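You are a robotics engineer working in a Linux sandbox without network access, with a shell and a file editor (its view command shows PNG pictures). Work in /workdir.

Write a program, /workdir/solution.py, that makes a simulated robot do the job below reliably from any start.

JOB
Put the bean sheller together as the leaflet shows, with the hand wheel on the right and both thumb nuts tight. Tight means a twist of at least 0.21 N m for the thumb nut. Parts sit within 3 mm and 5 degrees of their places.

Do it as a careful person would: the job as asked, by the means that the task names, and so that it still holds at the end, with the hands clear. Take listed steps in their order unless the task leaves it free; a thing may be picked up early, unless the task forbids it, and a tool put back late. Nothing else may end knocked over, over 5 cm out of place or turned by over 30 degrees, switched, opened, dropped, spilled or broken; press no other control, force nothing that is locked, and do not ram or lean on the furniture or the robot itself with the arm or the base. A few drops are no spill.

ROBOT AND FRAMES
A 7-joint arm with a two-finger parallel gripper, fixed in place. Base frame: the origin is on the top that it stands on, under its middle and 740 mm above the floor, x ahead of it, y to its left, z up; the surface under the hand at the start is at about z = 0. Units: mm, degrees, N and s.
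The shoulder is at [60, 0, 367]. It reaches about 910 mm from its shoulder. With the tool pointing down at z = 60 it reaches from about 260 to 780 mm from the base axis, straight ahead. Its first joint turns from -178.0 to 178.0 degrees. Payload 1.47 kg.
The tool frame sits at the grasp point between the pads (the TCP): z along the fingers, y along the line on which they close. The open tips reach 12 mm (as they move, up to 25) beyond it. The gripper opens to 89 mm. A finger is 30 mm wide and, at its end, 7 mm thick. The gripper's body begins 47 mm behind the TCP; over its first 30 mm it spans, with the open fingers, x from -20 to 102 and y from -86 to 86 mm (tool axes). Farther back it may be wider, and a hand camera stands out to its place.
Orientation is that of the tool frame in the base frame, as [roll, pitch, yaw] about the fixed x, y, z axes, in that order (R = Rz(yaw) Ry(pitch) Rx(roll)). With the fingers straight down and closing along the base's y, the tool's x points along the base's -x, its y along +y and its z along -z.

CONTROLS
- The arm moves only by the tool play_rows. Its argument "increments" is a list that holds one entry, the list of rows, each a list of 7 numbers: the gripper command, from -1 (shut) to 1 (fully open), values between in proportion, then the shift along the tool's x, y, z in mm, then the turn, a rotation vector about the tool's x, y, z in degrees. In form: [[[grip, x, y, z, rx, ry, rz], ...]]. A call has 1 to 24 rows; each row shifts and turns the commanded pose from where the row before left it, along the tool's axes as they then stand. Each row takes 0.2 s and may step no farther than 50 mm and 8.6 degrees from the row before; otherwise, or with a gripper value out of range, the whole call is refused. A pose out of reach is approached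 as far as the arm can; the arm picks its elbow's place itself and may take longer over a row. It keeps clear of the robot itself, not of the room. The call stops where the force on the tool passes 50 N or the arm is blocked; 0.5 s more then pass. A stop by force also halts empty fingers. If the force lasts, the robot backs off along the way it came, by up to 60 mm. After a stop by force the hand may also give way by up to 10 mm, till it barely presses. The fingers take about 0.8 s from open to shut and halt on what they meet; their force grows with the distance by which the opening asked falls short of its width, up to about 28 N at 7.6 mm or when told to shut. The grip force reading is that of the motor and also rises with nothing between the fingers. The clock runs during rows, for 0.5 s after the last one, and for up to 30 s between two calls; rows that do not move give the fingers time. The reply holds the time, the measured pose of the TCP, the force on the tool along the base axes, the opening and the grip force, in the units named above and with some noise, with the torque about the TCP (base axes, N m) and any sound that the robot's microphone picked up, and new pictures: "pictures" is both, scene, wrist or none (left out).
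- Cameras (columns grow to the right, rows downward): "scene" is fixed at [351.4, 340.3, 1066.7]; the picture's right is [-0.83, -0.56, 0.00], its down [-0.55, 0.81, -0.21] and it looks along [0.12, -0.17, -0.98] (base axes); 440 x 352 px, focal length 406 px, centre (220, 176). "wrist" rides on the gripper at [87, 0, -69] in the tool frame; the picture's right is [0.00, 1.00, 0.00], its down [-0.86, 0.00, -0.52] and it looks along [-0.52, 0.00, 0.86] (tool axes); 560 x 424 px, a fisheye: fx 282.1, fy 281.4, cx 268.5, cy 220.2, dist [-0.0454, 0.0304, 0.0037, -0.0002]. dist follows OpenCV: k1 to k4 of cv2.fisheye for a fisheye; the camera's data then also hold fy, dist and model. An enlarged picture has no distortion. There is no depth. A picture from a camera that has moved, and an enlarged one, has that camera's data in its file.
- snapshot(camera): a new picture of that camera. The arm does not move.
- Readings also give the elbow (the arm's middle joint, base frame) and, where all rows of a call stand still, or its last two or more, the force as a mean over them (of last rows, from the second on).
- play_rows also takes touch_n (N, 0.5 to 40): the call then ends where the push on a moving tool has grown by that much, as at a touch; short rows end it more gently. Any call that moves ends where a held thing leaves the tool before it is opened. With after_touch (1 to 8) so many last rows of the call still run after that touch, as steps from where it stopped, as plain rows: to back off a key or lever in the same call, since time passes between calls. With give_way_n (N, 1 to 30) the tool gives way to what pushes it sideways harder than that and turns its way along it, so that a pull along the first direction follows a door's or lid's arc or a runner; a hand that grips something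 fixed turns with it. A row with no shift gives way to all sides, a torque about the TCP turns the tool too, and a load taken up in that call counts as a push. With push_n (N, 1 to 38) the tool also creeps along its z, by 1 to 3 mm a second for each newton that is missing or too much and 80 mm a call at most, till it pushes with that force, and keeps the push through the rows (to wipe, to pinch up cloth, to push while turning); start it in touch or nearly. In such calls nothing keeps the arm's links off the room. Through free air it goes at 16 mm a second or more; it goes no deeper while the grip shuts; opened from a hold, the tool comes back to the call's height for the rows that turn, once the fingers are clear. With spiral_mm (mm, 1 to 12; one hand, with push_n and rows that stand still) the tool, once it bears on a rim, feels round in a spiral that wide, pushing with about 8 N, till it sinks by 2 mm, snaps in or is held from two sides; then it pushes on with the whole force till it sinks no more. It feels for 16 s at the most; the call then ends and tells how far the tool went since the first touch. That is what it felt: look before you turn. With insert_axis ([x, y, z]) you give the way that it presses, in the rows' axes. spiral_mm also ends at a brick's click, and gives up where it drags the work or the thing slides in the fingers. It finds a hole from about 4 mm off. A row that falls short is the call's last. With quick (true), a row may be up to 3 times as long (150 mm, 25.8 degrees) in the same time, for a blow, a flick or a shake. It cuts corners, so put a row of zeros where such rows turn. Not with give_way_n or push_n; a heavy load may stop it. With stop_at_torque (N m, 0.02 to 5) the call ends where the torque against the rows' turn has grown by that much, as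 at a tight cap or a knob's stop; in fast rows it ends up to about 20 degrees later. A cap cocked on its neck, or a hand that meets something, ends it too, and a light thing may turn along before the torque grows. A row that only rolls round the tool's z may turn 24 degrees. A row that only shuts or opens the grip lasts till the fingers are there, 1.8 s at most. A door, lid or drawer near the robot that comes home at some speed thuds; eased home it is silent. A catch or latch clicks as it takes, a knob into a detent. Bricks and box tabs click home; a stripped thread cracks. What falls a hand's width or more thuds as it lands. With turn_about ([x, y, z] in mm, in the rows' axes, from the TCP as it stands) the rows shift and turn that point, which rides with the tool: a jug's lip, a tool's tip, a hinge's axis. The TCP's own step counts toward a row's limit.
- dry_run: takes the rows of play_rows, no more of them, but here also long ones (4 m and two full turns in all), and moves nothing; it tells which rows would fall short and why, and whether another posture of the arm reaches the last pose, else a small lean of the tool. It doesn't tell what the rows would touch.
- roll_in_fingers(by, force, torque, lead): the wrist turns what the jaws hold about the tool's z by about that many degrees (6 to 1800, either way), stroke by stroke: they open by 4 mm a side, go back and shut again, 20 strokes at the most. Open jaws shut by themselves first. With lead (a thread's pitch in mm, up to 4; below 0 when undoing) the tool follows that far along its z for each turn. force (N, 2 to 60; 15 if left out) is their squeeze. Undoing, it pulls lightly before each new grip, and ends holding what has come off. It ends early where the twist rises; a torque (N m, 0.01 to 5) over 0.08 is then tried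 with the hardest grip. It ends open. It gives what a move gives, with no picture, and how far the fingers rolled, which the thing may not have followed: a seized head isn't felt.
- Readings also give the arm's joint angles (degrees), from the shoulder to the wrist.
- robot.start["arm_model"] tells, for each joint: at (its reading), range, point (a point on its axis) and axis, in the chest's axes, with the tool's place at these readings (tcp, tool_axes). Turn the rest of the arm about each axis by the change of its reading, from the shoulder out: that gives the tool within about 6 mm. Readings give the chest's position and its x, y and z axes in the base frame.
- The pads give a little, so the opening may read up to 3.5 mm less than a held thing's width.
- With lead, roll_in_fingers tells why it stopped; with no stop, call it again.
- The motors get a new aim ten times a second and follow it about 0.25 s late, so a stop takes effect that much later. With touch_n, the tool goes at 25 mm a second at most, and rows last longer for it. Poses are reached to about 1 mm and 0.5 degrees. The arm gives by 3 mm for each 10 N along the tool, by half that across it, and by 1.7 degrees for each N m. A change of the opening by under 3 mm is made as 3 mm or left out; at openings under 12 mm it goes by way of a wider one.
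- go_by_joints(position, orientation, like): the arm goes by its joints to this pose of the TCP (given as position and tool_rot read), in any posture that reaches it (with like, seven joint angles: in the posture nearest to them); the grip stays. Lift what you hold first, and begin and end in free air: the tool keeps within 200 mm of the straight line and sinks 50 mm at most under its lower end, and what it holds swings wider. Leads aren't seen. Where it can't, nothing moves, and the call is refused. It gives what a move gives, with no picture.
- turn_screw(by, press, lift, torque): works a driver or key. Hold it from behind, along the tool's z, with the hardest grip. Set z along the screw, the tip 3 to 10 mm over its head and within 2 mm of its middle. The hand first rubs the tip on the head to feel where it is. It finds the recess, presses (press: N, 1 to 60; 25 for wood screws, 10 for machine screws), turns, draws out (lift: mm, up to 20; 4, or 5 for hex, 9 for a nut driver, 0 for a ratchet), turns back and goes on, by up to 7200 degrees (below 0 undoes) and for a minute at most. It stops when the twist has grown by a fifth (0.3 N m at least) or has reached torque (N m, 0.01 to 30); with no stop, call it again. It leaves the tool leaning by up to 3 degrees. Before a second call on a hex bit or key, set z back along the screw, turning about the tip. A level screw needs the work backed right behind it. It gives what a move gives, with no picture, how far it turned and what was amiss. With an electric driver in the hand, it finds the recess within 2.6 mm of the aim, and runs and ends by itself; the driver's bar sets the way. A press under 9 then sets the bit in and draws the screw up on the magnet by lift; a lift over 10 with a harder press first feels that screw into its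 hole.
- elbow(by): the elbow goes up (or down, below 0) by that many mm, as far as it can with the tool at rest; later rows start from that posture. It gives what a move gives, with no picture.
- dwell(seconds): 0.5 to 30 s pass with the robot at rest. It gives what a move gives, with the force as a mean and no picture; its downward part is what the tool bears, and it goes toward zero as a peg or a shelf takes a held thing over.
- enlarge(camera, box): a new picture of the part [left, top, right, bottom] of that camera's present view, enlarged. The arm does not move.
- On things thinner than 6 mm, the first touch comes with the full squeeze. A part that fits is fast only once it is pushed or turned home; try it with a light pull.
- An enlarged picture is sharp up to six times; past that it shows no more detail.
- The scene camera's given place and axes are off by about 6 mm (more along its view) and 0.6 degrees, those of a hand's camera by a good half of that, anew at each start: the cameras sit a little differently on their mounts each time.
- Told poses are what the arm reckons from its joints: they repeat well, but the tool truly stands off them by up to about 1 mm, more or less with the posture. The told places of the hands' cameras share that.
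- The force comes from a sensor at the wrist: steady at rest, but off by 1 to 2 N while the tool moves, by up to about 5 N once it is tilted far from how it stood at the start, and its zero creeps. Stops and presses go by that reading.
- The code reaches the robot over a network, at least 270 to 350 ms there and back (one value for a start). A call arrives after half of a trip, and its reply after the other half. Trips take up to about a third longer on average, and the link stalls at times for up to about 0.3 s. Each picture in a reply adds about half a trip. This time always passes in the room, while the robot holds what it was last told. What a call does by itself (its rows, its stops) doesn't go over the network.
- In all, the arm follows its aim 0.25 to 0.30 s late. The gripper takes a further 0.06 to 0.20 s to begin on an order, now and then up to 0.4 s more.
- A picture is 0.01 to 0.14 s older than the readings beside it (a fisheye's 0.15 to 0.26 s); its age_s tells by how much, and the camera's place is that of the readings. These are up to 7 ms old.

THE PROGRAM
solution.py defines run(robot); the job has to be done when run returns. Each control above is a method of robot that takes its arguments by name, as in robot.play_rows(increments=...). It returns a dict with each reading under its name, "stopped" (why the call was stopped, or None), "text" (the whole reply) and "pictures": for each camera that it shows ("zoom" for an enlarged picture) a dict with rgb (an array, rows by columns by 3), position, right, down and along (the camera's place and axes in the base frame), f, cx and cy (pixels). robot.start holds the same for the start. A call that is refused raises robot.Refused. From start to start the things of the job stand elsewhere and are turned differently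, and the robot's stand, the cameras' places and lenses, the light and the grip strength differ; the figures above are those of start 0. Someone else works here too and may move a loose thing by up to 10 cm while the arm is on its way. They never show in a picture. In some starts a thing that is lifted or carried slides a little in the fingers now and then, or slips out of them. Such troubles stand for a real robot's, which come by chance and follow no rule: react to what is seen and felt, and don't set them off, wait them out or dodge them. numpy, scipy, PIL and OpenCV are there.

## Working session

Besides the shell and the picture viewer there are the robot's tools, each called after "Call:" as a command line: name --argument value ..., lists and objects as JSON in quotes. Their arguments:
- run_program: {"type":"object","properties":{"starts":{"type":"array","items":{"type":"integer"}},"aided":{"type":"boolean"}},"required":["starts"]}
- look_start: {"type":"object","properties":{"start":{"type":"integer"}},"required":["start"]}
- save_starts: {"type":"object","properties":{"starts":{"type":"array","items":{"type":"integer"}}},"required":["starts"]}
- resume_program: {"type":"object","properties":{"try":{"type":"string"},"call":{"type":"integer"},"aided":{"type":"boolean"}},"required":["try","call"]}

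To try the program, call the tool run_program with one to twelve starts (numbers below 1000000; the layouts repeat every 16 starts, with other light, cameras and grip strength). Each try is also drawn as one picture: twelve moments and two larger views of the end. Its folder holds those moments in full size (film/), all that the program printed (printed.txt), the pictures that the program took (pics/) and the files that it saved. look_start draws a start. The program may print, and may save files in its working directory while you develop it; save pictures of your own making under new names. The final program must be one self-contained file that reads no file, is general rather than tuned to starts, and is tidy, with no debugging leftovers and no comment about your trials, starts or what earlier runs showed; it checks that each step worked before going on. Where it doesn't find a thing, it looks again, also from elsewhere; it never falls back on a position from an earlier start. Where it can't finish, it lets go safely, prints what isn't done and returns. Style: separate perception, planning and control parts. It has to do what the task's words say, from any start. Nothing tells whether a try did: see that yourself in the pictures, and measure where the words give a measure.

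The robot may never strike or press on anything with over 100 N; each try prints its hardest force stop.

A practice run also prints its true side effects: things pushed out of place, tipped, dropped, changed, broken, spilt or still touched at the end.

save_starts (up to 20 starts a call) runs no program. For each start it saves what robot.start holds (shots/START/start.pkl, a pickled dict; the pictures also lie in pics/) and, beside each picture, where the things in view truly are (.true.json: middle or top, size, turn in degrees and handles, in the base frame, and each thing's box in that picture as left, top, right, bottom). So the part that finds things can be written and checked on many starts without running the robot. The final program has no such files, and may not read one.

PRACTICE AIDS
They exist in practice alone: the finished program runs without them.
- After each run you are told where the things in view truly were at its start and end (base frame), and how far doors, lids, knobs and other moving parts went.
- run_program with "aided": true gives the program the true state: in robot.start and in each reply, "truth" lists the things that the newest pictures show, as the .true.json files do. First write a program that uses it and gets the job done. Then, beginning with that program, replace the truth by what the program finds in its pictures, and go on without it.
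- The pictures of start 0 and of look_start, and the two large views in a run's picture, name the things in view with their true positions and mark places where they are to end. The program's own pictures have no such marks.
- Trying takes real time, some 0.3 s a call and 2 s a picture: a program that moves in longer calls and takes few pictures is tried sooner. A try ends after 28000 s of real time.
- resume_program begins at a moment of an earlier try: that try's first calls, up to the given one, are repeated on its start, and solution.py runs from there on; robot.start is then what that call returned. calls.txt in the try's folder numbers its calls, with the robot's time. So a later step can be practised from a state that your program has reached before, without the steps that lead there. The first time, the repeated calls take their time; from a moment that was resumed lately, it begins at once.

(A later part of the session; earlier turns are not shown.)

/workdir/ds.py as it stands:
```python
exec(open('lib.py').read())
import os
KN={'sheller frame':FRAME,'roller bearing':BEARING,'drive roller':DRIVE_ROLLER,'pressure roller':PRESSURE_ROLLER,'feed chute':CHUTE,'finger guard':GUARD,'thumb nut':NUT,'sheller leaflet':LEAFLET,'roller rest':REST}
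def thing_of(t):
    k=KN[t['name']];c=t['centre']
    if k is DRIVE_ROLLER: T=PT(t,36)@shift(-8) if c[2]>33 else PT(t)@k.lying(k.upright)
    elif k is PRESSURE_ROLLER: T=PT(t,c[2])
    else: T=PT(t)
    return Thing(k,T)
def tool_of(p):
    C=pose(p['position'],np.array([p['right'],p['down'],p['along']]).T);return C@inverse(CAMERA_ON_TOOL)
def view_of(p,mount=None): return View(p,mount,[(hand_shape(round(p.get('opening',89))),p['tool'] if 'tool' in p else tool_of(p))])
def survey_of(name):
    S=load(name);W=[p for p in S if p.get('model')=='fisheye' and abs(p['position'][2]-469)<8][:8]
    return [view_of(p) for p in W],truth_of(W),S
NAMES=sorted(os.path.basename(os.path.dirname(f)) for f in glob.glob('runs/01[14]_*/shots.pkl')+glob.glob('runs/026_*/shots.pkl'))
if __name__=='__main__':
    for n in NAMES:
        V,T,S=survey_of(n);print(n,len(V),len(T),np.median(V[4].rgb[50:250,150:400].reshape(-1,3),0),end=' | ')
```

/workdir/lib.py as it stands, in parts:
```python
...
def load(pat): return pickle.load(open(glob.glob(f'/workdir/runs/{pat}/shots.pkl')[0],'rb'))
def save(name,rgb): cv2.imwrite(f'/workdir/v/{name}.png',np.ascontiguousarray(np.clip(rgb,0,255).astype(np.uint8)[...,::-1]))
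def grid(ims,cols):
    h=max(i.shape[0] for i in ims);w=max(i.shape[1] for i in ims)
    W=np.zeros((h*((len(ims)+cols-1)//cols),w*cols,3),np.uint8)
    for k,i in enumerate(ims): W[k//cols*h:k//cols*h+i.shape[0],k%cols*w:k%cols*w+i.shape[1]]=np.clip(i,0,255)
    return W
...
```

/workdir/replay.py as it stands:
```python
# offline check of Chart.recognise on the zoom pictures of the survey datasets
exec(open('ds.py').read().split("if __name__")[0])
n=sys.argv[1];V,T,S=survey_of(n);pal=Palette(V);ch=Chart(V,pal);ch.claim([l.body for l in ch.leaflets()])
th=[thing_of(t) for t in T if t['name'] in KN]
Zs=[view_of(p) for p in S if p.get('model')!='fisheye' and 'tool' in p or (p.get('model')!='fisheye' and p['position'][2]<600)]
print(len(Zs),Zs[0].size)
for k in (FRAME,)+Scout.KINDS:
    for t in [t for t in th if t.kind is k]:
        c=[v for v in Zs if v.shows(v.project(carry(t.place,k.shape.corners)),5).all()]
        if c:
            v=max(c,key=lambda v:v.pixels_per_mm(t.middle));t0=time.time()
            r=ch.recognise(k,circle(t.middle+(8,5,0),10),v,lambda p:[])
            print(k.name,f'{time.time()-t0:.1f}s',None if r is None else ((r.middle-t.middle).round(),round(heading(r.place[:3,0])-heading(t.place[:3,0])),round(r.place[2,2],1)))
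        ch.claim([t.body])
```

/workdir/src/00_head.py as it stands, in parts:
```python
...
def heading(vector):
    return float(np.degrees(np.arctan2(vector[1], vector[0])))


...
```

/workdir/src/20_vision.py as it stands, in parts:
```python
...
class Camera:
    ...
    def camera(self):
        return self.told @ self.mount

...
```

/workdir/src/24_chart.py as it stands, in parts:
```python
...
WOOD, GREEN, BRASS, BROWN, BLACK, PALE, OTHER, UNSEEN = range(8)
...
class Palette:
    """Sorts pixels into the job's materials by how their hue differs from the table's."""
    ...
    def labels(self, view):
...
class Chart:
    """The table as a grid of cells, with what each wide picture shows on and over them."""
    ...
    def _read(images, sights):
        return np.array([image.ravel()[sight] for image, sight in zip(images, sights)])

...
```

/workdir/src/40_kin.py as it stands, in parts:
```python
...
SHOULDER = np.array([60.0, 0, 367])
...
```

Call:
run_program --starts '[128,129,130,131,132,133,134,136,137,140,141,142]' --aided true

```text
start 128: the program ran to its end; ended at 194 s after 103 calls; force stops 0; side effects: none; picture: runs/027_start128/film.png
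truly, at the start (base frame, mm): sheller frame middle [534.0, 58.0, 63.0], turned -47.0 degrees; roller bearing middle [695.0, 324.0, 14.0], turned 43.0 degrees; roller bearing middle [589.0, 334.0, 14.0], turned -30.0 degrees; roller bearing middle [429.0, 160.0, 14.0], turned 96.0 degrees; roller bearing middle [665.0, 284.0, 14.0], turned 123.0 degrees; drive roller middle [317.0, -58.0, 36.0], turned -162.0 degrees; pressure roller middle [347.0, -124.0, 36.0], turned -162.0 degrees; feed chute middle [572.0, 457.0, 37.0], turned 125.0 degrees; finger guard middle [822.0, 234.0, 18.0], turned -138.0 degrees; thumb nut middle [524.0, -281.0, 9.0], turned -11.0 degrees; thumb nut middle [483.0, -226.0, 9.0], turned -27.0 degrees
truly, at the end (base frame, mm): sheller frame middle [534.0, 58.0, 63.0], turned -47.0 degrees; roller bearing middle [695.0, 324.0, 14.0], turned 43.0 degrees; roller bearing middle [589.0, 334.0, 14.0], turned -30.0 degrees; roller bearing middle [429.0, 160.0, 14.0], turned 96.0 degrees; roller bearing middle [665.0, 284.0, 14.0], turned 123.0 degrees; drive roller middle [317.0, -58.0, 36.0], turned -162.0 degrees; pressure roller middle [347.0, -124.0, 36.0], turned -162.0 degrees; feed chute middle [572.0, 457.0, 37.0], turned 125.0 degrees; finger guard middle [822.0, 234.0, 18.0], turned -138.0 degrees; thumb nut middle [524.0, -281.0, 9.0], turned -11.0 degrees; thumb nut middle [483.0, -226.0, 9.0], turned -27.0 degrees
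Not done: left lower bearing, right lower bearing, drive roller, left upper bearing, right upper bearing, pressure roller, chute, guard, left thumb nut, right thumb nut

start 129: the program ran to its end; ended at 218 s after 105 calls; force stops 0; side effects: none; picture: runs/027_start129/film.png
truly, at the start (base frame, mm): sheller frame middle [316.0, 246.0, 63.0], turned -69.0 degrees; roller bearing middle [147.0, 248.0, 14.0], turned 61.0 degrees; roller bearing middle [328.0, 618.0, 14.0], turned -85.0 degrees; roller bearing middle [154.0, 94.0, 14.0], turned 48.0 degrees; roller bearing middle [192.0, 432.0, 14.0], turned -94.0 degrees; drive roller middle [266.0, -93.0, 36.0], turned -78.0 degrees; pressure roller middle [335.0, -70.0, 36.0], turned -78.0 degrees; feed chute middle [212.0, 584.0, 37.0], turned 102.0 degrees; finger guard middle [344.0, 484.0, 18.0], turned 31.0 degrees; thumb nut middle [323.0, 34.0, 9.0], turned -3.0 degrees; thumb nut middle [446.0, -121.0, 9.0], turned -17.0 degrees; sheller leaflet middle [526.0, 169.0, 133.0], turned -90.0 degrees; roller rest middle [299.0, -78.0, 20.0], turned -78.0 degrees
truly, at the end (base frame, mm): sheller frame middle [316.0, 246.0, 63.0], turned -69.0 degrees; roller bearing middle [147.0, 248.0, 14.0], turned 61.0 degrees; roller bearing middle [328.0, 618.0, 14.0], turned -85.0 degrees; roller bearing middle [154.0, 94.0, 14.0], turned 48.0 degrees; roller bearing middle [192.0, 432.0, 14.0], turned -94.0 degrees; drive roller middle [266.0, -93.0, 36.0], turned -78.0 degrees; pressure roller middle [335.0, -70.0, 36.0], turned -78.0 degrees; feed chute middle [212.0, 584.0, 37.0], turned 102.0 degrees; finger guard middle [344.0, 484.0, 18.0], turned 31.0 degrees; thumb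 nut middle [323.0, 34.0, 9.0], turned -3.0 degrees; thumb nut middle [446.0, -121.0, 9.0], turned -17.0 degrees
Not done: left lower bearing, right lower bearing, drive roller, left upper bearing, right upper bearing, pressure roller, chute, guard, left thumb nut, right thumb nut

start 130: the program ran to its end; ended at 177 s after 88 calls; force stops 0; side effects: none; picture: runs/027_start130/film.png
truly, at the start (base frame, mm): sheller frame middle [279.0, 112.0, 63.0], turned -100.0 degrees; roller bearing middle [408.0, 93.0, 14.0], turned -55.0 degrees; roller bearing middle [395.0, 438.0, 14.0], turned -95.0 degrees; roller bearing middle [204.0, 363.0, 14.0], turned -37.0 degrees; roller bearing middle [409.0, 32.0, 14.0], turned -173.0 degrees; drive roller middle [190.0, -127.0, 36.0], turned -77.0 degrees; pressure roller middle [258.0, -103.0, 36.0], turned -77.0 degrees; feed chute middle [355.0, 346.0, 37.0], turned 125.0 degrees; finger guard middle [86.0, 397.0, 18.0], turned -38.0 degrees; thumb nut middle [426.0, -45.0, 9.0], turned 127.0 degrees; thumb nut middle [437.0, -231.0, 9.0], turned 154.0 degrees; sheller leaflet middle [567.0, 133.0, 133.0], turned -90.0 degrees; roller rest middle [223.0, -111.0, 20.0], turned -77.0 degrees
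truly, at the end (base frame, mm): sheller frame middle [279.0, 112.0, 63.0], turned -100.0 degrees; roller bearing middle [408.0, 93.0, 14.0], turned -55.0 degrees; roller bearing middle [395.0, 438.0, 14.0], turned -95.0 degrees; roller bearing middle [204.0, 363.0, 14.0], turned -37.0 degrees; roller bearing middle [409.0, 32.0, 14.0], turned -173.0 degrees; drive roller middle [190.0, -127.0, 36.0], turned -77.0 degrees; pressure roller middle [258.0, -103.0, 36.0], turned -77.0 degrees; feed chute middle [355.0, 346.0, 37.0], turned 125.0 degrees; finger guard middle [86.0, 397.0, 18.0], turned -38.0 degrees; thumb nut middle [426.0, -45.0, 9.0], turned 127.0 degrees; thumb nut middle [437.0, -231.0, 9.0], turned 154.0 degrees
Not done: left lower bearing, right lower bearing, drive roller, left upper bearing, right upper bearing, pressure roller, chute, guard, left thumb nut, right thumb nut

start 131: the program ran to its end; ended at 170 s after 91 calls; force stops 0; side effects: none; picture: runs/027_start131/film.png
truly, at the start (base frame, mm): sheller frame middle [289.0, -175.0, 63.0], turned -96.0 degrees; roller bearing middle [548.0, 129.0, 14.0], turned -4.0 degrees; roller bearing middle [401.0, 79.0, 14.0], turned -133.0 degrees; roller bearing middle [412.0, 235.0, 14.0], turned -138.0 degrees; roller bearing middle [424.0, 163.0, 14.0], turned -177.0 degrees; drive roller middle [183.0, -394.0, 36.0], turned -94.0 degrees; pressure roller middle [255.0, -391.0, 36.0], turned -94.0 degrees; feed chute middle [263.0, 148.0, 37.0], turned 51.0 degrees; finger guard middle [530.0, 258.0, 18.0], turned 53.0 degrees; thumb nut middle [413.0, -275.0, 9.0], turned -123.0 degrees; thumb nut middle [459.0, -442.0, 9.0], turned 2.0 degrees;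 sheller leaflet middle [576.0, -150.0, 133.0], turned -90.0 degrees
truly, at the end (base frame, mm): sheller frame middle [289.0, -175.0, 63.0], turned -96.0 degrees; roller bearing middle [548.0, 129.0, 14.0], turned -4.0 degrees; roller bearing middle [401.0, 79.0, 14.0], turned -133.0 degrees; roller bearing middle [412.0, 235.0, 14.0], turned -138.0 degrees; roller bearing middle [424.0, 163.0, 14.0], turned -177.0 degrees; drive roller middle [183.0, -394.0, 36.0], turned -94.0 degrees; pressure roller middle [255.0, -391.0, 36.0], turned -94.0 degrees; feed chute middle [263.0, 148.0, 37.0], turned 51.0 degrees; finger guard middle [530.0, 258.0, 18.0], turned 53.0 degrees; thumb nut middle [413.0, -275.0, 9.0], turned -123.0 degrees; thumb nut middle [459.0, -442.0, 9.0], turned 2.0 degrees
Not done: left lower bearing, right lower bearing, drive roller, left upper bearing, right upper bearing, pressure roller, chute, guard, left thumb nut, right thumb nut

start 132: the program ran to its end; ended at 171 s after 88 calls; force stops 0; side effects: none; picture: runs/027_start132/film.png
truly, at the start (base frame, mm): sheller frame middle [507.0, 80.0, 63.0], turned -160.0 degrees; roller bearing middle [745.0, 120.0, 14.0], turned 107.0 degrees; roller bearing middle [636.0, 26.0, 14.0], turned -126.0 degrees; roller bearing middle [453.0, 200.0, 14.0], turned -29.0 degrees; roller bearing middle [543.0, 381.0, 14.0], turned -77.0 degrees; drive roller middle [251.0, 23.0, 22.0], turned 31.0 degrees; pressure roller middle [404.0, -124.0, 36.0], turned -138.0 degrees; feed chute middle [642.0, 297.0, 37.0], turned 175.0 degrees; finger guard middle [836.0, 271.0, 18.0], turned -62.0 degrees; thumb nut middle [535.0, -90.0, 9.0], turned -165.0 degrees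; thumb nut middle [491.0, -218.0, 9.0], turned 114.0 degrees; roller rest middle [380.0, -97.0, 20.0], turned -138.0 degrees; sheller leaflet middle [723.0, -98.0, 133.0], turned -137.0 degrees
truly, at the end (base frame, mm): sheller frame middle [507.0, 80.0, 63.0], turned -160.0 degrees; roller bearing middle [745.0, 120.0, 14.0], turned 107.0 degrees; roller bearing middle [636.0, 26.0, 14.0], turned -126.0 degrees; roller bearing middle [453.0, 200.0, 14.0], turned -29.0 degrees; roller bearing middle [543.0, 381.0, 14.0], turned -77.0 degrees; drive roller middle [251.0, 23.0, 22.0], turned 31.0 degrees; pressure roller middle [404.0, -124.0, 36.0], turned -138.0 degrees; feed chute middle [642.0, 297.0, 37.0], turned 175.0 degrees; finger guard middle [836.0, 271.0, 18.0], turned -62.0 degrees; thumb nut middle [535.0, -90.0, 9.0], turned -165.0 degrees; thumb nut middle [491.0, -218.0, 9.0], turned 114.0 degrees
crash

start 133: the program ran to its end; ended at 244 s after 136 calls; force stops 0; side effects: none; picture: runs/027_start133/film.png
truly, at the start (base frame, mm): sheller frame middle [291.0, 4.0, 63.0], turned 41.0 degrees; roller bearing middle [461.0, 26.0, 14.0], turned 88.0 degrees; roller bearing middle [591.0, -17.0, 14.0], turned 82.0 degrees; roller bearing middle [640.0, 245.0, 14.0], turned 71.0 degrees; roller bearing middle [486.0, 114.0, 14.0], turned 5.0 degrees; drive roller middle [127.0, -178.0, 21.0], turned -119.0 degrees; pressure roller middle [252.0, -222.0, 36.0], turned -130.0 degrees; feed chute middle [543.0, 226.0, 37.0], turned 62.0 degrees; finger guard middle [788.0, 12.0, 18.0], turned 110.0 degrees; thumb nut middle [382.0, -184.0, 9.0], turned 52.0 degrees; thumb nut middle [367.0, -357.0, 9.0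], turned 8.0 degrees; sheller leaflet middle [600.0, -215.0, 133.0], turned -137.0 degrees; roller rest middle [225.0, -199.0, 20.0], turned -130.0 degrees
truly, at the end (base frame, mm): sheller frame middle [291.0, 4.0, 63.0], turned 41.0 degrees; roller bearing middle [461.0, 26.0, 14.0], turned 88.0 degrees; roller bearing middle [591.0, -17.0, 14.0], turned 82.0 degrees; roller bearing middle [640.0, 245.0, 14.0], turned 71.0 degrees; roller bearing middle [486.0, 114.0, 14.0], turned 5.0 degrees; drive roller middle [127.0, -178.0, 21.0], turned -119.0 degrees; pressure roller middle [252.0, -222.0, 36.0], turned -130.0 degrees; feed chute middle [543.0, 226.0, 37.0], turned 62.0 degrees; finger guard middle [788.0, 12.0, 18.0], turned 110.0 degrees; thumb nut middle [382.0, -184.0, 9.0], turned 52.0 degrees; thumb nut middle [367.0, -357.0, 9.0], turned 8.0 degrees; sheller leaflet middle [600.0, -215.0, 133.0], turned -137.0 degrees
crash

start 134: the program ran to its end; ended at 167 s after 89 calls; force stops 0; side effects: none; picture: runs/027_start134/film.png
truly, at the start (base frame, mm): sheller frame middle [288.0, -132.0, 63.0], turned 93.0 degrees; roller bearing middle [359.0, 304.0, 14.0], turned 40.0 degrees; roller bearing middle [396.0, 64.0, 14.0], turned -57.0 degrees; roller bearing middle [279.0, 25.0, 14.0], turned 108.0 degrees; roller bearing middle [200.0, 139.0, 14.0], turned -155.0 degrees; drive roller middle [184.0, -364.0, 36.0], turned -118.0 degrees; pressure roller middle [252.0, -391.0, 36.0], turned -118.0 degrees; feed chute middle [307.0, 211.0, 37.0], turned -5.0 degrees; finger guard middle [489.0, 257.0, 18.0], turned 73.0 degrees; thumb nut middle [398.0, -167.0, 9.0], turned 46.0 degrees; thumb nut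 middle [392.0, -417.0, 9.0], turned -147.0 degrees; sheller leaflet middle [565.0, -176.0, 133.0], turned -89.0 degrees
truly, at the end (base frame, mm): sheller frame middle [288.0, -132.0, 63.0], turned 93.0 degrees; roller bearing middle [359.0, 304.0, 14.0], turned 40.0 degrees; roller bearing middle [396.0, 64.0, 14.0], turned -57.0 degrees; roller bearing middle [279.0, 25.0, 14.0], turned 108.0 degrees; roller bearing middle [200.0, 139.0, 14.0], turned -155.0 degrees; drive roller middle [184.0, -364.0, 36.0], turned -118.0 degrees; pressure roller middle [252.0, -391.0, 36.0], turned -118.0 degrees; feed chute middle [307.0, 211.0, 37.0], turned -5.0 degrees; finger guard middle [489.0, 257.0, 18.0], turned 73.0 degrees; thumb nut middle [398.0, -167.0, 9.0], turned 46.0 degrees; thumb nut middle [392.0, -417.0, 9.0], turned -147.0 degrees
Not done: left lower bearing, right lower bearing, drive roller, left upper bearing, right upper bearing, pressure roller, chute, guard, left thumb nut, right thumb nut

start 136: the program did not end by itself; ended at 95 s after 53 calls; force stops 0; side effects: none; picture: runs/027_start136/film.png
truly, at the start (base frame, mm): sheller frame middle [286.0, 217.0, 63.0], turned -6.0 degrees; roller bearing middle [408.0, 576.0, 14.0], turned 69.0 degrees; roller bearing middle [303.0, 613.0, 14.0], turned -179.0 degrees; roller bearing middle [440.0, 259.0, 14.0], turned -116.0 degrees; roller bearing middle [238.0, 453.0, 14.0], turned 98.0 degrees; drive roller middle [190.0, -13.0, 22.0], turned 94.0 degrees; pressure roller middle [314.0, -46.0, 36.0], turned -93.0 degrees; feed chute middle [268.0, 373.0, 37.0], turned -129.0 degrees; finger guard middle [417.0, 484.0, 18.0], turned -151.0 degrees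; thumb nut middle [343.0, 95.0, 9.0], turned -128.0 degrees; thumb nut middle [464.0, -57.0, 9.0], turned -95.0 degrees; sheller leaflet middle [576.0, 200.0, 133.0], turned -90.0 degrees
truly, at the end (base frame, mm): sheller frame middle [286.0, 217.0, 63.0], turned -6.0 degrees; roller bearing middle [408.0, 576.0, 14.0], turned 69.0 degrees; roller bearing middle [303.0, 613.0, 14.0], turned -179.0 degrees; roller bearing middle [440.0, 259.0, 14.0], turned -116.0 degrees; roller bearing middle [238.0, 453.0, 14.0], turned 98.0 degrees; drive roller middle [190.0, -13.0, 22.0], turned 94.0 degrees; pressure roller middle [314.0, -46.0, 36.0], turned -93.0 degrees; feed chute middle [268.0, 373.0, 37.0], turned -129.0 degrees; finger guard middle [417.0, 484.0, 18.0], turned -151.0 degrees; thumb nut middle [343.0, 95.0, 9.0], turned -128.0 degrees; thumb nut middle [464.0, -57.0, 9.0], turned -95.0 degrees; sheller leaflet middle [576.0, 200.0, 133.0], turned -90.0 degrees

start 137: the program ran to its end; ended at 202 s after 95 calls; force stops 0; side effects: none; picture: runs/027_start137/film.png
truly, at the start (base frame, mm): sheller frame middle [363.0, 138.0, 63.0], turned 171.0 degrees; roller bearing middle [508.0, -50.0, 14.0], turned 94.0 degrees; roller bearing middle [509.0, 25.0, 14.0], turned -134.0 degrees; roller bearing middle [581.0, 1.0, 14.0], turned 20.0 degrees; roller bearing middle [571.0, 118.0, 14.0], turned -168.0 degrees; drive roller middle [86.0, -246.0, 21.0], turned -144.0 degrees; pressure roller middle [211.0, -372.0, 36.0], turned -140.0 degrees; feed chute middle [480.0, 247.0, 37.0], turned 115.0 degrees; finger guard middle [674.0, 84.0, 18.0], turned 48.0 degrees; thumb nut middle [280.0, -237.0, 9.0],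 turned -39.0 degrees; thumb nut middle [359.0, -207.0, 9.0], turned -8.0 degrees; sheller leaflet middle [513.0, -301.0, 133.0], turned -135.0 degrees; roller rest middle [188.0, -344.0, 20.0], turned -140.0 degrees
truly, at the end (base frame, mm): sheller frame middle [363.0, 138.0, 63.0], turned 171.0 degrees; roller bearing middle [508.0, -50.0, 14.0], turned 94.0 degrees; roller bearing middle [509.0, 25.0, 14.0], turned -134.0 degrees; roller bearing middle [581.0, 1.0, 14.0], turned 20.0 degrees; roller bearing middle [571.0, 118.0, 14.0], turned -168.0 degrees; drive roller middle [86.0, -246.0, 21.0], turned -144.0 degrees; pressure roller middle [211.0, -372.0, 36.0], turned -140.0 degrees; feed chute middle [480.0, 247.0, 37.0], turned 115.0 degrees; finger guard middle [674.0, 84.0, 18.0], turned 48.0 degrees; thumb nut middle [280.0, -237.0, 9.0], turned -39.0 degrees; thumb nut middle [359.0, -207.0, 9.0], turned -8.0 degrees
Not done: left lower bearing, right lower bearing, drive roller, left upper bearing, right upper bearing, pressure roller, chute, guard, left thumb nut, right thumb nut

start 140: the program ran to its end; ended at 163 s after 85 calls; force stops 0; side effects: none; picture: runs/027_start140/film.png
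truly, at the start (base frame, mm): sheller frame middle [287.0, 116.0, 63.0], turned -102.0 degrees; roller bearing middle [173.0, 362.0, 14.0], turned -12.0 degrees; roller bearing middle [200.0, 449.0, 14.0], turned 9.0 degrees; roller bearing middle [425.0, 145.0, 14.0], turned -71.0 degrees; roller bearing middle [415.0, 65.0, 14.0], turned -150.0 degrees; drive roller middle [274.0, -101.0, 36.0], turned -99.0 degrees; pressure roller middle [347.0, -104.0, 36.0], turned -99.0 degrees; feed chute middle [256.0, 608.0, 37.0], turned 162.0 degrees; finger guard middle [290.0, 316.0, 18.0], turned -75.0 degrees; thumb nut middle [435.0, -30.0, 9.0], turned 56.0 degrees; thumb nut middle [561.0, -110.0, 9.0], turned -62.0 degrees; roller rest middle [311.0, -99.0, 20.0], turned -99.0 degrees; sheller leaflet middle [583.0, 155.0, 133.0], turned -91.0 degrees; onion powder jar middle [374.0, -426.0, 41.0], turned -83.0 degrees; celery salt jar middle [294.0, -426.0, 41.0], turned -93.0 degrees
truly, at the end (base frame, mm): sheller frame middle [287.0, 116.0, 63.0], turned -102.0 degrees; roller bearing middle [173.0, 362.0, 14.0], turned -12.0 degrees; roller bearing middle [200.0, 449.0, 14.0], turned 9.0 degrees; drive roller middle [274.0, -101.0, 36.0], turned -99.0 degrees; pressure roller middle [347.0, -104.0, 36.0], turned -99.0 degrees; feed chute middle [256.0, 608.0, 37.0], turned 162.0 degrees; finger guard middle [290.0, 316.0, 18.0], turned -75.0 degrees; thumb nut middle [561.0, -110.0, 9.0], turned -62.0 degrees
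Not done: left lower bearing, right lower bearing, drive roller, left upper bearing, right upper bearing, pressure roller, chute, guard, left thumb nut, right thumb nut

start 141: the program ran to its end; ended at 169 s after 84 calls; force stops 0; side effects: none; picture: runs/027_start141/film.png
truly, at the start (base frame, mm): sheller frame middle [271.0, 201.0, 63.0], turned -99.0 degrees; roller bearing middle [394.0, 140.0, 14.0], turned 54.0 degrees; roller bearing middle [307.0, 612.0, 14.0], turned 151.0 degrees; roller bearing middle [349.0, 466.0, 14.0], turned -72.0 degrees; roller bearing middle [432.0, 531.0, 14.0], turned -54.0 degrees; drive roller middle [198.0, -102.0, 36.0], turned -97.0 degrees; pressure roller middle [270.0, -103.0, 36.0], turned -97.0 degrees; feed chute middle [407.0, 397.0, 37.0], turned -62.0 degrees; finger guard middle [206.0, 473.0, 18.0], turned 59.0 degrees; thumb nut middle [346.0, 49.0, 9.0], turned 27.0 degrees; thumb nut middle [402.0, -28.0, 9.0], turned 70.0 degrees
truly, at the end (base frame, mm): sheller frame middle [271.0, 201.0, 63.0], turned -99.0 degrees; roller bearing middle [394.0, 140.0, 14.0], turned 54.0 degrees; roller bearing middle [307.0, 612.0, 14.0], turned 151.0 degrees; roller bearing middle [349.0, 466.0, 14.0], turned -72.0 degrees; roller bearing middle [432.0, 531.0, 14.0], turned -54.0 degrees; drive roller middle [198.0, -102.0, 36.0], turned -97.0 degrees; pressure roller middle [270.0, -103.0, 36.0], turned -97.0 degrees; feed chute middle [407.0, 397.0, 37.0], turned -62.0 degrees; finger guard middle [206.0, 473.0, 18.0], turned 59.0 degrees; thumb nut middle [346.0, 49.0, 9.0], turned 27.0 degrees; thumb nut middle [402.0, -28.0, 9.0], turned 70.0 degrees
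Not done: left lower bearing, right lower bearing, drive roller, left upper bearing, right upper bearing, pressure roller, chute, guard, left thumb nut, right thumb nut

start 142: the program ran to its end; ended at 105 s after 56 calls; force stops 0; side effects: none; picture: runs/027_start142/film.png
truly, at the start (base frame, mm): sheller frame middle [322.0, 250.0, 63.0], turned -90.0 degrees; roller bearing middle [296.0, 404.0, 14.0], turned 49.0 degrees; roller bearing middle [437.0, 254.0, 14.0], turned 126.0 degrees; roller bearing middle [351.0, 115.0, 14.0], turned -163.0 degrees; roller bearing middle [208.0, 350.0, 14.0], turned -147.0 degrees; drive roller middle [320.0, -13.0, 36.0], turned -117.0 degrees; pressure roller middle [388.0, -38.0, 36.0], turned -117.0 degrees; feed chute middle [403.0, 409.0, 37.0], turned -7.0 degrees; finger guard middle [421.0, 654.0, 18.0], turned 70.0 degrees; thumb nut middle [443.0, 197.0, 9.0], turned 114.0 degrees; thumb nut middle [428.0, 106.0, 9.0], turned 148.0 degrees
truly, at the end (base frame, mm): sheller frame middle [322.0, 250.0, 63.0], turned -90.0 degrees; roller bearing middle [296.0, 404.0, 14.0], turned 49.0 degrees; roller bearing middle [437.0, 254.0, 14.0], turned 126.0 degrees; roller bearing middle [351.0, 115.0, 14.0], turned -163.0 degrees; roller bearing middle [208.0, 350.0, 14.0], turned -147.0 degrees; drive roller middle [320.0, -13.0, 36.0], turned -117.0 degrees; pressure roller middle [388.0, -38.0, 36.0], turned -117.0 degrees; feed chute middle [403.0, 409.0, 37.0], turned -7.0 degrees; finger guard middle [421.0, 654.0, 18.0], turned 70.0 degrees; thumb nut middle [443.0, 197.0, 9.0], turned 114.0 degrees; thumb nut middle [428.0, 106.0, 9.0], turned 148.0 degrees; sheller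 leaflet middle [576.0, 250.0, 133.0], turned -90.0 degrees; roller rest middle [355.0, -22.0, 20.0], turned -117.0 degrees
crash
```

```bash
cd /workdir; for s in 132 133 136 142; do echo == $s; grep -v recognise runs/027_start$s/log.txt | tail -12 | cut -c1-200; tail -3 runs/027_start$s/printed.txt | cut -c1-300; done; tail -4 runs/027_start136/calls.txt | cut -c1-250; grep -h "survey" runs/027_*/log.txt | cut -c1-230
```

```text
== 132
                                                ~~~~~~~~~^^^^^^^^^^^^^^^^^^^^
  File "solution.py", line 2117, in f
    try: r=inner(s,*a,**k)
           ~~~~~^^^^^^^^^^
  File "solution.py", line 1733, in find
    travel(self.arm, world, joints)
    ~~~~~~^^^^^^^^^^^^^^^^^^^^^^^^^
  File "solution.py", line 1640, in travel
    raise Trouble("the arm did not get where it was sent")
<run_path>.Trouble: the arm did not get where it was sent

#88 p25 END 170.4 cpu 40
crash
== 133
           ~~~~~^^^^^^^^^^
  File "solution.py", line 1838, in take_stock
    self.scout.survey(seat.kind)
    ~~~~~~~~~~~~~~~~~^^^^^^^^^^^
  File "solution.py", line 2117, in f
    try: r=inner(s,*a,**k)
           ~~~~~^^^^^^^^^^
  File "solution.py", line 1671, in survey
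    raise Trouble("the frame is not to be seen")
<run_path>.Trouble: the frame is not to be seen

#136 p39 END 243.4 cpu 48
crash
== 136
#48 p13   calibrate [ 3.1 -1.1 -1.1 -0.2 -0.4 -0.3]
== 142
                                                ~~~~~~~~~^^^^^^^^^^^^^^^^^^^^
  File "solution.py", line 2117, in f
    try: r=inner(s,*a,**k)
           ~~~~~^^^^^^^^^^
  File "solution.py", line 1733, in find
    travel(self.arm, world, joints)
    ~~~~~~^^^^^^^^^^^^^^^^^^^^^^^^^
  File "solution.py", line 1640, in travel
    raise Trouble("the arm did not get where it was sent")
<run_path>.Trouble: the arm did not get where it was sent

#56 p15 END 104.4 cpu 24
crash
50 89.7 s go_by_joints
51 91.0 s dwell
52 91.4 s enlarge
53 95.2 s go_by_joints
#101 p29   survey 187.5 lacking ['roller rest'] leaflets ['2 1 1 0 0'] frame -0 0 -1 0 0 clutter 98 -8 walls [(45, -771), (135, -687), (-135, -1033)]
#103 p28   survey 210.2 lacking [] leaflets ['4 0 -0 -1 0'] frame -1 1 0 -0 0 clutter 140 23 walls [(91, -1004), (-179, -643), (-89, -793)]
#86 p24   survey 169.1 lacking [] leaflets ['0 0 2 -0 0'] frame -1 -0 -0 1 0 clutter 127 226 walls [(90, -1000), (180, -688), (-90, -680)]
#89 p24   survey 163.5 lacking [] leaflets ['8 -1 1 0 0'] frame 0 -0 -0 -0 0 clutter 63 244 walls [(90, -1001), (-180, -689), (-90, -430)]
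#88 p25  TROUBLE in survey the arm did not get where it was sent
    self.scout.survey(seat.kind)
  File "solution.py", line 1668, in survey
#136 p39  TROUBLE in survey the frame is not to be seen
    self.scout.survey(seat.kind)
  File "solution.py", line 1671, in survey
#87 p25   survey 161.0 lacking [] leaflets ['1 0 2 0 0'] frame -0 -1 -1 1 0 clutter 59 254 walls [(90, -1000), (180, -688), (-90, -436)]
#93 p26   survey 194.1 lacking [] leaflets ['-0 -1 2 -0 0'] frame 0 -0 -1 -0 0 clutter 83 163 walls [(45, -843), (135, -686), (-135, -734)]
#83 p24   survey 155.9 lacking [] leaflets ['-2 3 2 1 0'] frame -0 1 0 0 0 clutter 178 231 walls [(90, -1002), (-180, -694), (-90, -739)]
#82 p24   survey 161.6 lacking [] leaflets ['-1 1 2 1 0'] frame -2 -1 1 -0 0 clutter 0 0 walls [(90, -456), (180, -680), (-90, -736)]
#56 p15  TROUBLE in survey the arm did not get where it was sent
    self.scout.survey(seat.kind)
  File "solution.py", line 1668, in survey
```

```bash
cd /workdir && grep recognise runs/027_start128/log.txt | cut -c1-170; echo; grep -E "None|BAD" runs/027_*/log.txt | grep recognise | sed 's/runs.027_start//; s/.log.txt//; s/ recognise//' | cut -c1-160
```

```text
#39 p10   recognise frame [540.  63.  10.] 0.55 0.94 0.85 | 0.25 0.87 0.80 | 0.18 0.48 0.34 -> -1 4 -1 0 0
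#51 p14   recognise guard [799. 234.  36.] 0.82 0.98 0.94 | 0.66 0.98 0.93 | 0.19 0.23 0.25 -> -0 1 -0 0 0
#55 p15   recognise drive roller [328. -51.  36.] 0.70 0.86 0.72 | 0.38 0.81 0.45 | 0.48 0.59 0.52 -> -0 -0 0 0 0
#58 p16   recognise pressure roller [ 350. -121.   36.] 0.80 0.94 0.75 | 0.79 0.94 0.75 | 0.41 0.79 0.20 -> 0 0 -0 0 0
#61 p17   recognise roller rest [341. -81.  10.] 0.65 0.16 0.67 | 0.64 0.16 0.67 | 0.33 0.26 0.48 -> None
#64 p18   recognise roller rest [341. -81.  10.] 0.40 0.76 0.58 | 0.35 0.68 0.49 | 0.26 0.51 0.42 -> None
#68 p19   recognise roller rest [  10. -537.   10.]  -> None
#71 p20   recognise roller rest [  10. -537.   10.] 0.25 0.26 0.22 | 0.25 0.26 0.22 | 0.15 0.28 0.25 -> None
#76 p21   recognise bearing [434. 165.  22.] 0.69 0.74 0.71 | 0.69 0.74 0.71 | 0.44 0.72 0.67 -> 0 0 -0 1 0
#79 p22   recognise bearing [591. 337.  22.] 0.69 0.72 0.72 | 0.69 0.72 0.72 | 0.47 0.67 0.68 -> 0 0 -0 0 0
#82 p23   recognise bearing [659. 290.  36.] 0.76 0.93 0.69 | 0.75 0.93 0.69 | 0.64 0.91 0.64 -> 0 1 -0 0 0
#85 p24   recognise bearing [685. 325.  36.] 0.66 0.91 0.74 | 0.65 0.91 0.74 | 0.45 0.83 0.68 -> 1 1 -0 1 0
#88 p25   recognise thumb nut [ 719. -229.   22.] 0.00 0.00 0.07 | 0.00 0.00 0.02 -> None
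#91 p26   recognise thumb nut [ 719. -229.   22.]  -> None
#94 p27   recognise thumb nut [ 490. -221.   10.] 0.76 0.48 0.55 | 0.74 0.47 0.56 | 0.73 0.48 0.56 -> 1 0 -0 0 0
#97 p28   recognise thumb nut [ 533. -277.   10.] 0.84 0.89 0.43 | 0.83 0.89 0.42 | 0.81 0.89 0.42 -> 1 -0 -0 -0 0
#101 p29   recognise chute [580. 472.  36.] 0.80 0.99 0.82 | 0.79 0.99 0.82 | 0.34 0.41 0.64 -> 0 1 -0 -0 0

128:#61 p17   roller rest [341. -81.  10.] 0.65 0.16 0.67 | 0.64 0.16 0.67 | 0.33 0.26 0.48 -> None
128:#64 p18   roller rest [341. -81.  10.] 0.40 0.76 0.58 | 0.35 0.68 0.49 | 0.26 0.51 0.42 -> None
128:#68 p19   roller rest [  10. -537.   10.]  -> None
128:#71 p20   roller rest [  10. -537.   10.] 0.25 0.26 0.22 | 0.25 0.26 0.22 | 0.15 0.28 0.25 -> None
128:#88 p25   thumb nut [ 719. -229.   22.] 0.00 0.00 0.07 | 0.00 0.00 0.02 -> None
128:#91 p26   thumb nut [ 719. -229.   22.]  -> None
129:#39 p10   frame [323. 250.  10.] 0.71 0.95 0.79 | 0.35 0.94 0.74 | 0.18 0.47 0.35 -> -0 5 0 -0 0 BAD
129:#59 p16   pressure roller [209. 611.  36.] 0.20 0.29 0.29 | 0.19 0.30 0.28 | 0.20 0.32 0.21 -> None
129:#62 p17   pressure roller [209. 611.  36.] 0.22 0.41 0.28 | 0.23 0.39 0.28 | 0.21 0.39 0.28 -> None
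129:#83 p23   bearing [283. -11.  22.]  -> None
129:#86 p24   bearing [283. -11.  22.]  -> None
131:#82 p22   chute [261. -98.  22.]  -> None
131:#85 p23   chute [261. -98.  22.]  -> None
132:#59 p16   pressure roller [656. 309.  36.] 0.22 0.41 0.14 | 0.21 0.41 0.14 | 0.16 0.35 0.19 -> None
132:#62 p17   pressure roller [656. 309.  36.] 0.22 0.35 0.37 | 0.22 0.35 0.37 | 0.21 0.36 0.27 -> None
133:#38 p10   frame [298.  11.  10.] 0.39 0.76 0.76 | 0.22 0.66 0.72 | 0.16 0.46 0.55 -> None
133:#41 p11   frame [298.  11.  10.] 0.44 0.90 0.83 | 0.25 0.89 0.75 | 0.20 0.44 0.36 -> None
133:#45 p12   frame [768.  48.  10.] 0.16 0.28 0.40 | 0.16 0.28 0.36 | 0.12 0.31 0.24 -> None
133:#48 p13   frame [768.  48.  10.] 0.13 0.42 0.29 | 0.09 0.39 0.33 | 0.15 0.35 0.24 -> None
133:#84 p23   frame [297.  12.  10.] 0.39 0.76 0.75 | 0.23 0.66 0.71 | 0.15 0.46 0.54 -> None
133:#87 p24   frame [297.  12.  10.] 0.45 0.89 0.81 | 0.24 0.89 0.73 | 0.20 0.44 0.35 -> None
133:#91 p25   frame [779.  34.  10.] 0.13 0.31 0.24 | 0.09 0.33 0.21 | 0.10 0.31 0.23 -> None
133:#94 p26   frame [779.  34.  10.] 0.19 0.42 0.30 | 0.13 0.43 0.30 | 0.09 0.41 0.33 -> None
133:#126 p36   frame [296.  13.  10.] 0.40 0.79 0.83 | 0.23 0.65 0.67 | 0.17 0.48 0.55 -> None
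133:#129 p37   frame [296.  13.  10.] 0.44 0.90 0.80 | 0.26 0.89 0.73 | 0.17 0.41 0.34 -> None
133:#133 p38   frame [779.  22.  10.] 0.11 0.31 0.25 | 0.12 0.30 0.24 | 0.06 0.34 0.24 -> None
133:#136 p39   frame [779.  22.  10.] 0.13 0.49 0.37 | 0.10 0.44 0.39 | 0.17 0.43 0.33 -> None
134:#80 p23   chute [241. -65.  22.]  -> None
134:#83 p24   chute [241. -65.  22.]  -> None
137:#59 p16   pressure roller [489. 259.  36.] 0.18 0.39 0.31 | 0.14 0.33 0.31 | 0.14 0.37 0.19 -> None
137:#62 p17   pressure roller [489. 259.  36.] 0.22 0.35 0.20 | 0.21 0.35 0.20 | 0.22 0.39 0.13 -> None
140:#37 p10   frame [290. 115.  10.] 0.58 0.90 0.61 | 0.35 0.81 0.66 | 0.20 0.46 0.31 -> 7 -1 0 0 0 BAD
141:#49 p14   pressure roller [415. 404.  36.] 0.23 0.40 0.33 | 0.20 0.31 0.30 | 0.21 0.38 0.16 -> None
141:#52 p15   pressure roller [415. 404.  36.] 0.20 0.39 0.14 | 0.19 0.39 0.15 | 0.26 0.38 0.06 -> None
142:#38 p10   frame [324. 250.  10.] 0.55 0.86 0.76 | 0.39 0.85 0.69 | 0.19 0.45 0.34 -> 1 -6 0 0 0 BAD
```

```bash
cd /workdir && ls -la runs/027_start136; cat runs/027_start136/printed.txt; tail -3 runs/027_start136/log.txt; free -m; cat /sys/fs/cgroup/memory.max /sys/fs/cgroup/memory.peak /sys/fs/cgroup/memory.events 2>/dev/null; /usr/bin/time -v python3 replay.py 014_start106 2>&1 | grep -E "Maximum res|Elapsed"; for s in 132 142; do grep -B3 -m1 "TROUBLE" runs/027_start$s/log.txt | cut -c1-250; tail -4 runs/027_start$s/calls.txt; done; grep -h REFUSED runs/027*/log.txt | cut -c1-200
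```

```text
total 1496
drwxr-xr-x  4 agent agent    4096 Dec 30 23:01 .
drwxr-xr-x 70 agent agent    4096 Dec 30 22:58 ..
-rw-r--r--  1 agent agent    1028 Jan  1  1970 calls.txt
drwxr-xr-x  2 agent agent    4096 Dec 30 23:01 film
-rw-r--r--  1 agent agent 1397327 Jan  1  1970 film.png
-rw-r--r--  1 agent agent     267 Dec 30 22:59 log.txt
drwxr-xr-x  2 agent agent    4096 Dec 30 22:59 pics
-rw-r--r--  1 agent agent       0 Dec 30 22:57 printed.txt
-rw-r--r--  1 agent agent  104525 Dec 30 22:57 solution.py
#39 p10   recognise frame [294. 225.  10.] 0.70 0.94 0.90 | 0.35 0.89 0.85 | 0.14 0.45 0.39 -> -1 1 -0 0 0
#48 p13   calibrate [ 3.1 -1.1 -1.1 -0.2 -0.4 -0.3]
#52 p14   recognise guard [420. 484.  22.] 0.86 0.99 0.95 | 0.70 0.99 0.95 | 0.19 0.20 0.19 -> -1 1 -0 -0 0
               total        used        free      shared  buff/cache   available
Mem:            3984         364        3413          13         435        3620
Swap:              0           0           0
#81 p23   recognise bearing [540. 375.  36.] 0.63 0.83 0.72 | 0.63 0.83 0.72 | 0.39 0.79 0.69 -> -1 1 -0 1 0
#84 p24   recognise thumb nut [540. -84.  10.] 0.82 0.75 0.50 | 0.82 0.75 0.50 | 0.81 0.75 0.50 -> -0 -0 -0 -0 0
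#87 p25   recognise thumb nut [ 498. -214.   10.] 0.75 0.80 0.53 | 0.75 0.80 0.53 | 0.75 0.79 0.53 -> -0 -0 -0 -0 0
#88 p25  TROUBLE in find the arm did not get where it was sent
85 165.3 s go_by_joints
86 166.7 s dwell
87 167.0 s enlarge
88 170.4 s go_by_joints
#47 p13   calibrate [-3.3 -0.3 -8.7  0.  -0.   0. ]
#51 p14   recognise guard [419. 646.  22.] 0.84 0.97 0.93 | 0.63 0.97 0.93 | 0.22 0.27 0.18 -> -1 1 -0 1 0
#55 p15   recognise drive roller [327.  -3.  36.] 0.69 0.87 0.67 | 0.51 0.68 0.45 | 0.33 0.76 0.34 -> -1 -0 0 1 0
#56 p15  TROUBLE in find the arm did not get where it was sent
53 89.8 s go_by_joints
54 91.2 s dwell
55 91.5 s enlarge
56 104.4 s go_by_joints
```

```bash
cd /workdir && dmesg 2>&1 | tail -3; cat > s1.py <<'E'
exec(open('ds.py').read().split("if __name__")[0])
COL=np.array([(150,110,60),(0,200,0),(255,220,0),(160,60,20),(0,0,0),(230,230,255),(255,0,255),(60,60,90)],np.uint8)
ims=[]
S=load('027_start141');V=[view_of(p) for p in S if p['tag']=='look'];pal=Palette(V[:3]);ch=Chart(V,pal)
seen = ch._read(ch.labels, ch.sights[0]);known = ch.on_table & (seen != UNSEEN).any(0)
ev=np.where(ch.bare, 0, np.where(known, 1, 0.4));ims.append(np.repeat((ev*255).astype(np.uint8)[...,None],3,2)[::-1])
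print([round(heading(v.camera[:3,3]-SHOULDER)) for v in V],pal.table)
ims+=[V[-1].rgb,COL[pal.labels(V[-1])]]
S=load('027_start128');V=[view_of(p) for p in S if p['tag']=='look'];pal=Palette(V[:3]);v=view_of(S[17]);print(pal.table,Palette(V).table)
ims+=[view_of(S[18]).rgb,v.rgb,COL[pal.labels(v)]]
save('a',cv2.resize(grid(ims,3),None,fx=.75,fy=.75,interpolation=cv2.INTER_AREA))
E
python3 s1.py
```

```text
bash: line 269: dmesg: command not found
[89, 77, 65, 79, 55, 31, 7, -17] [ 0.19 -0.39]
[ 0.21 -0.42] [ 0.21 -0.42]
```

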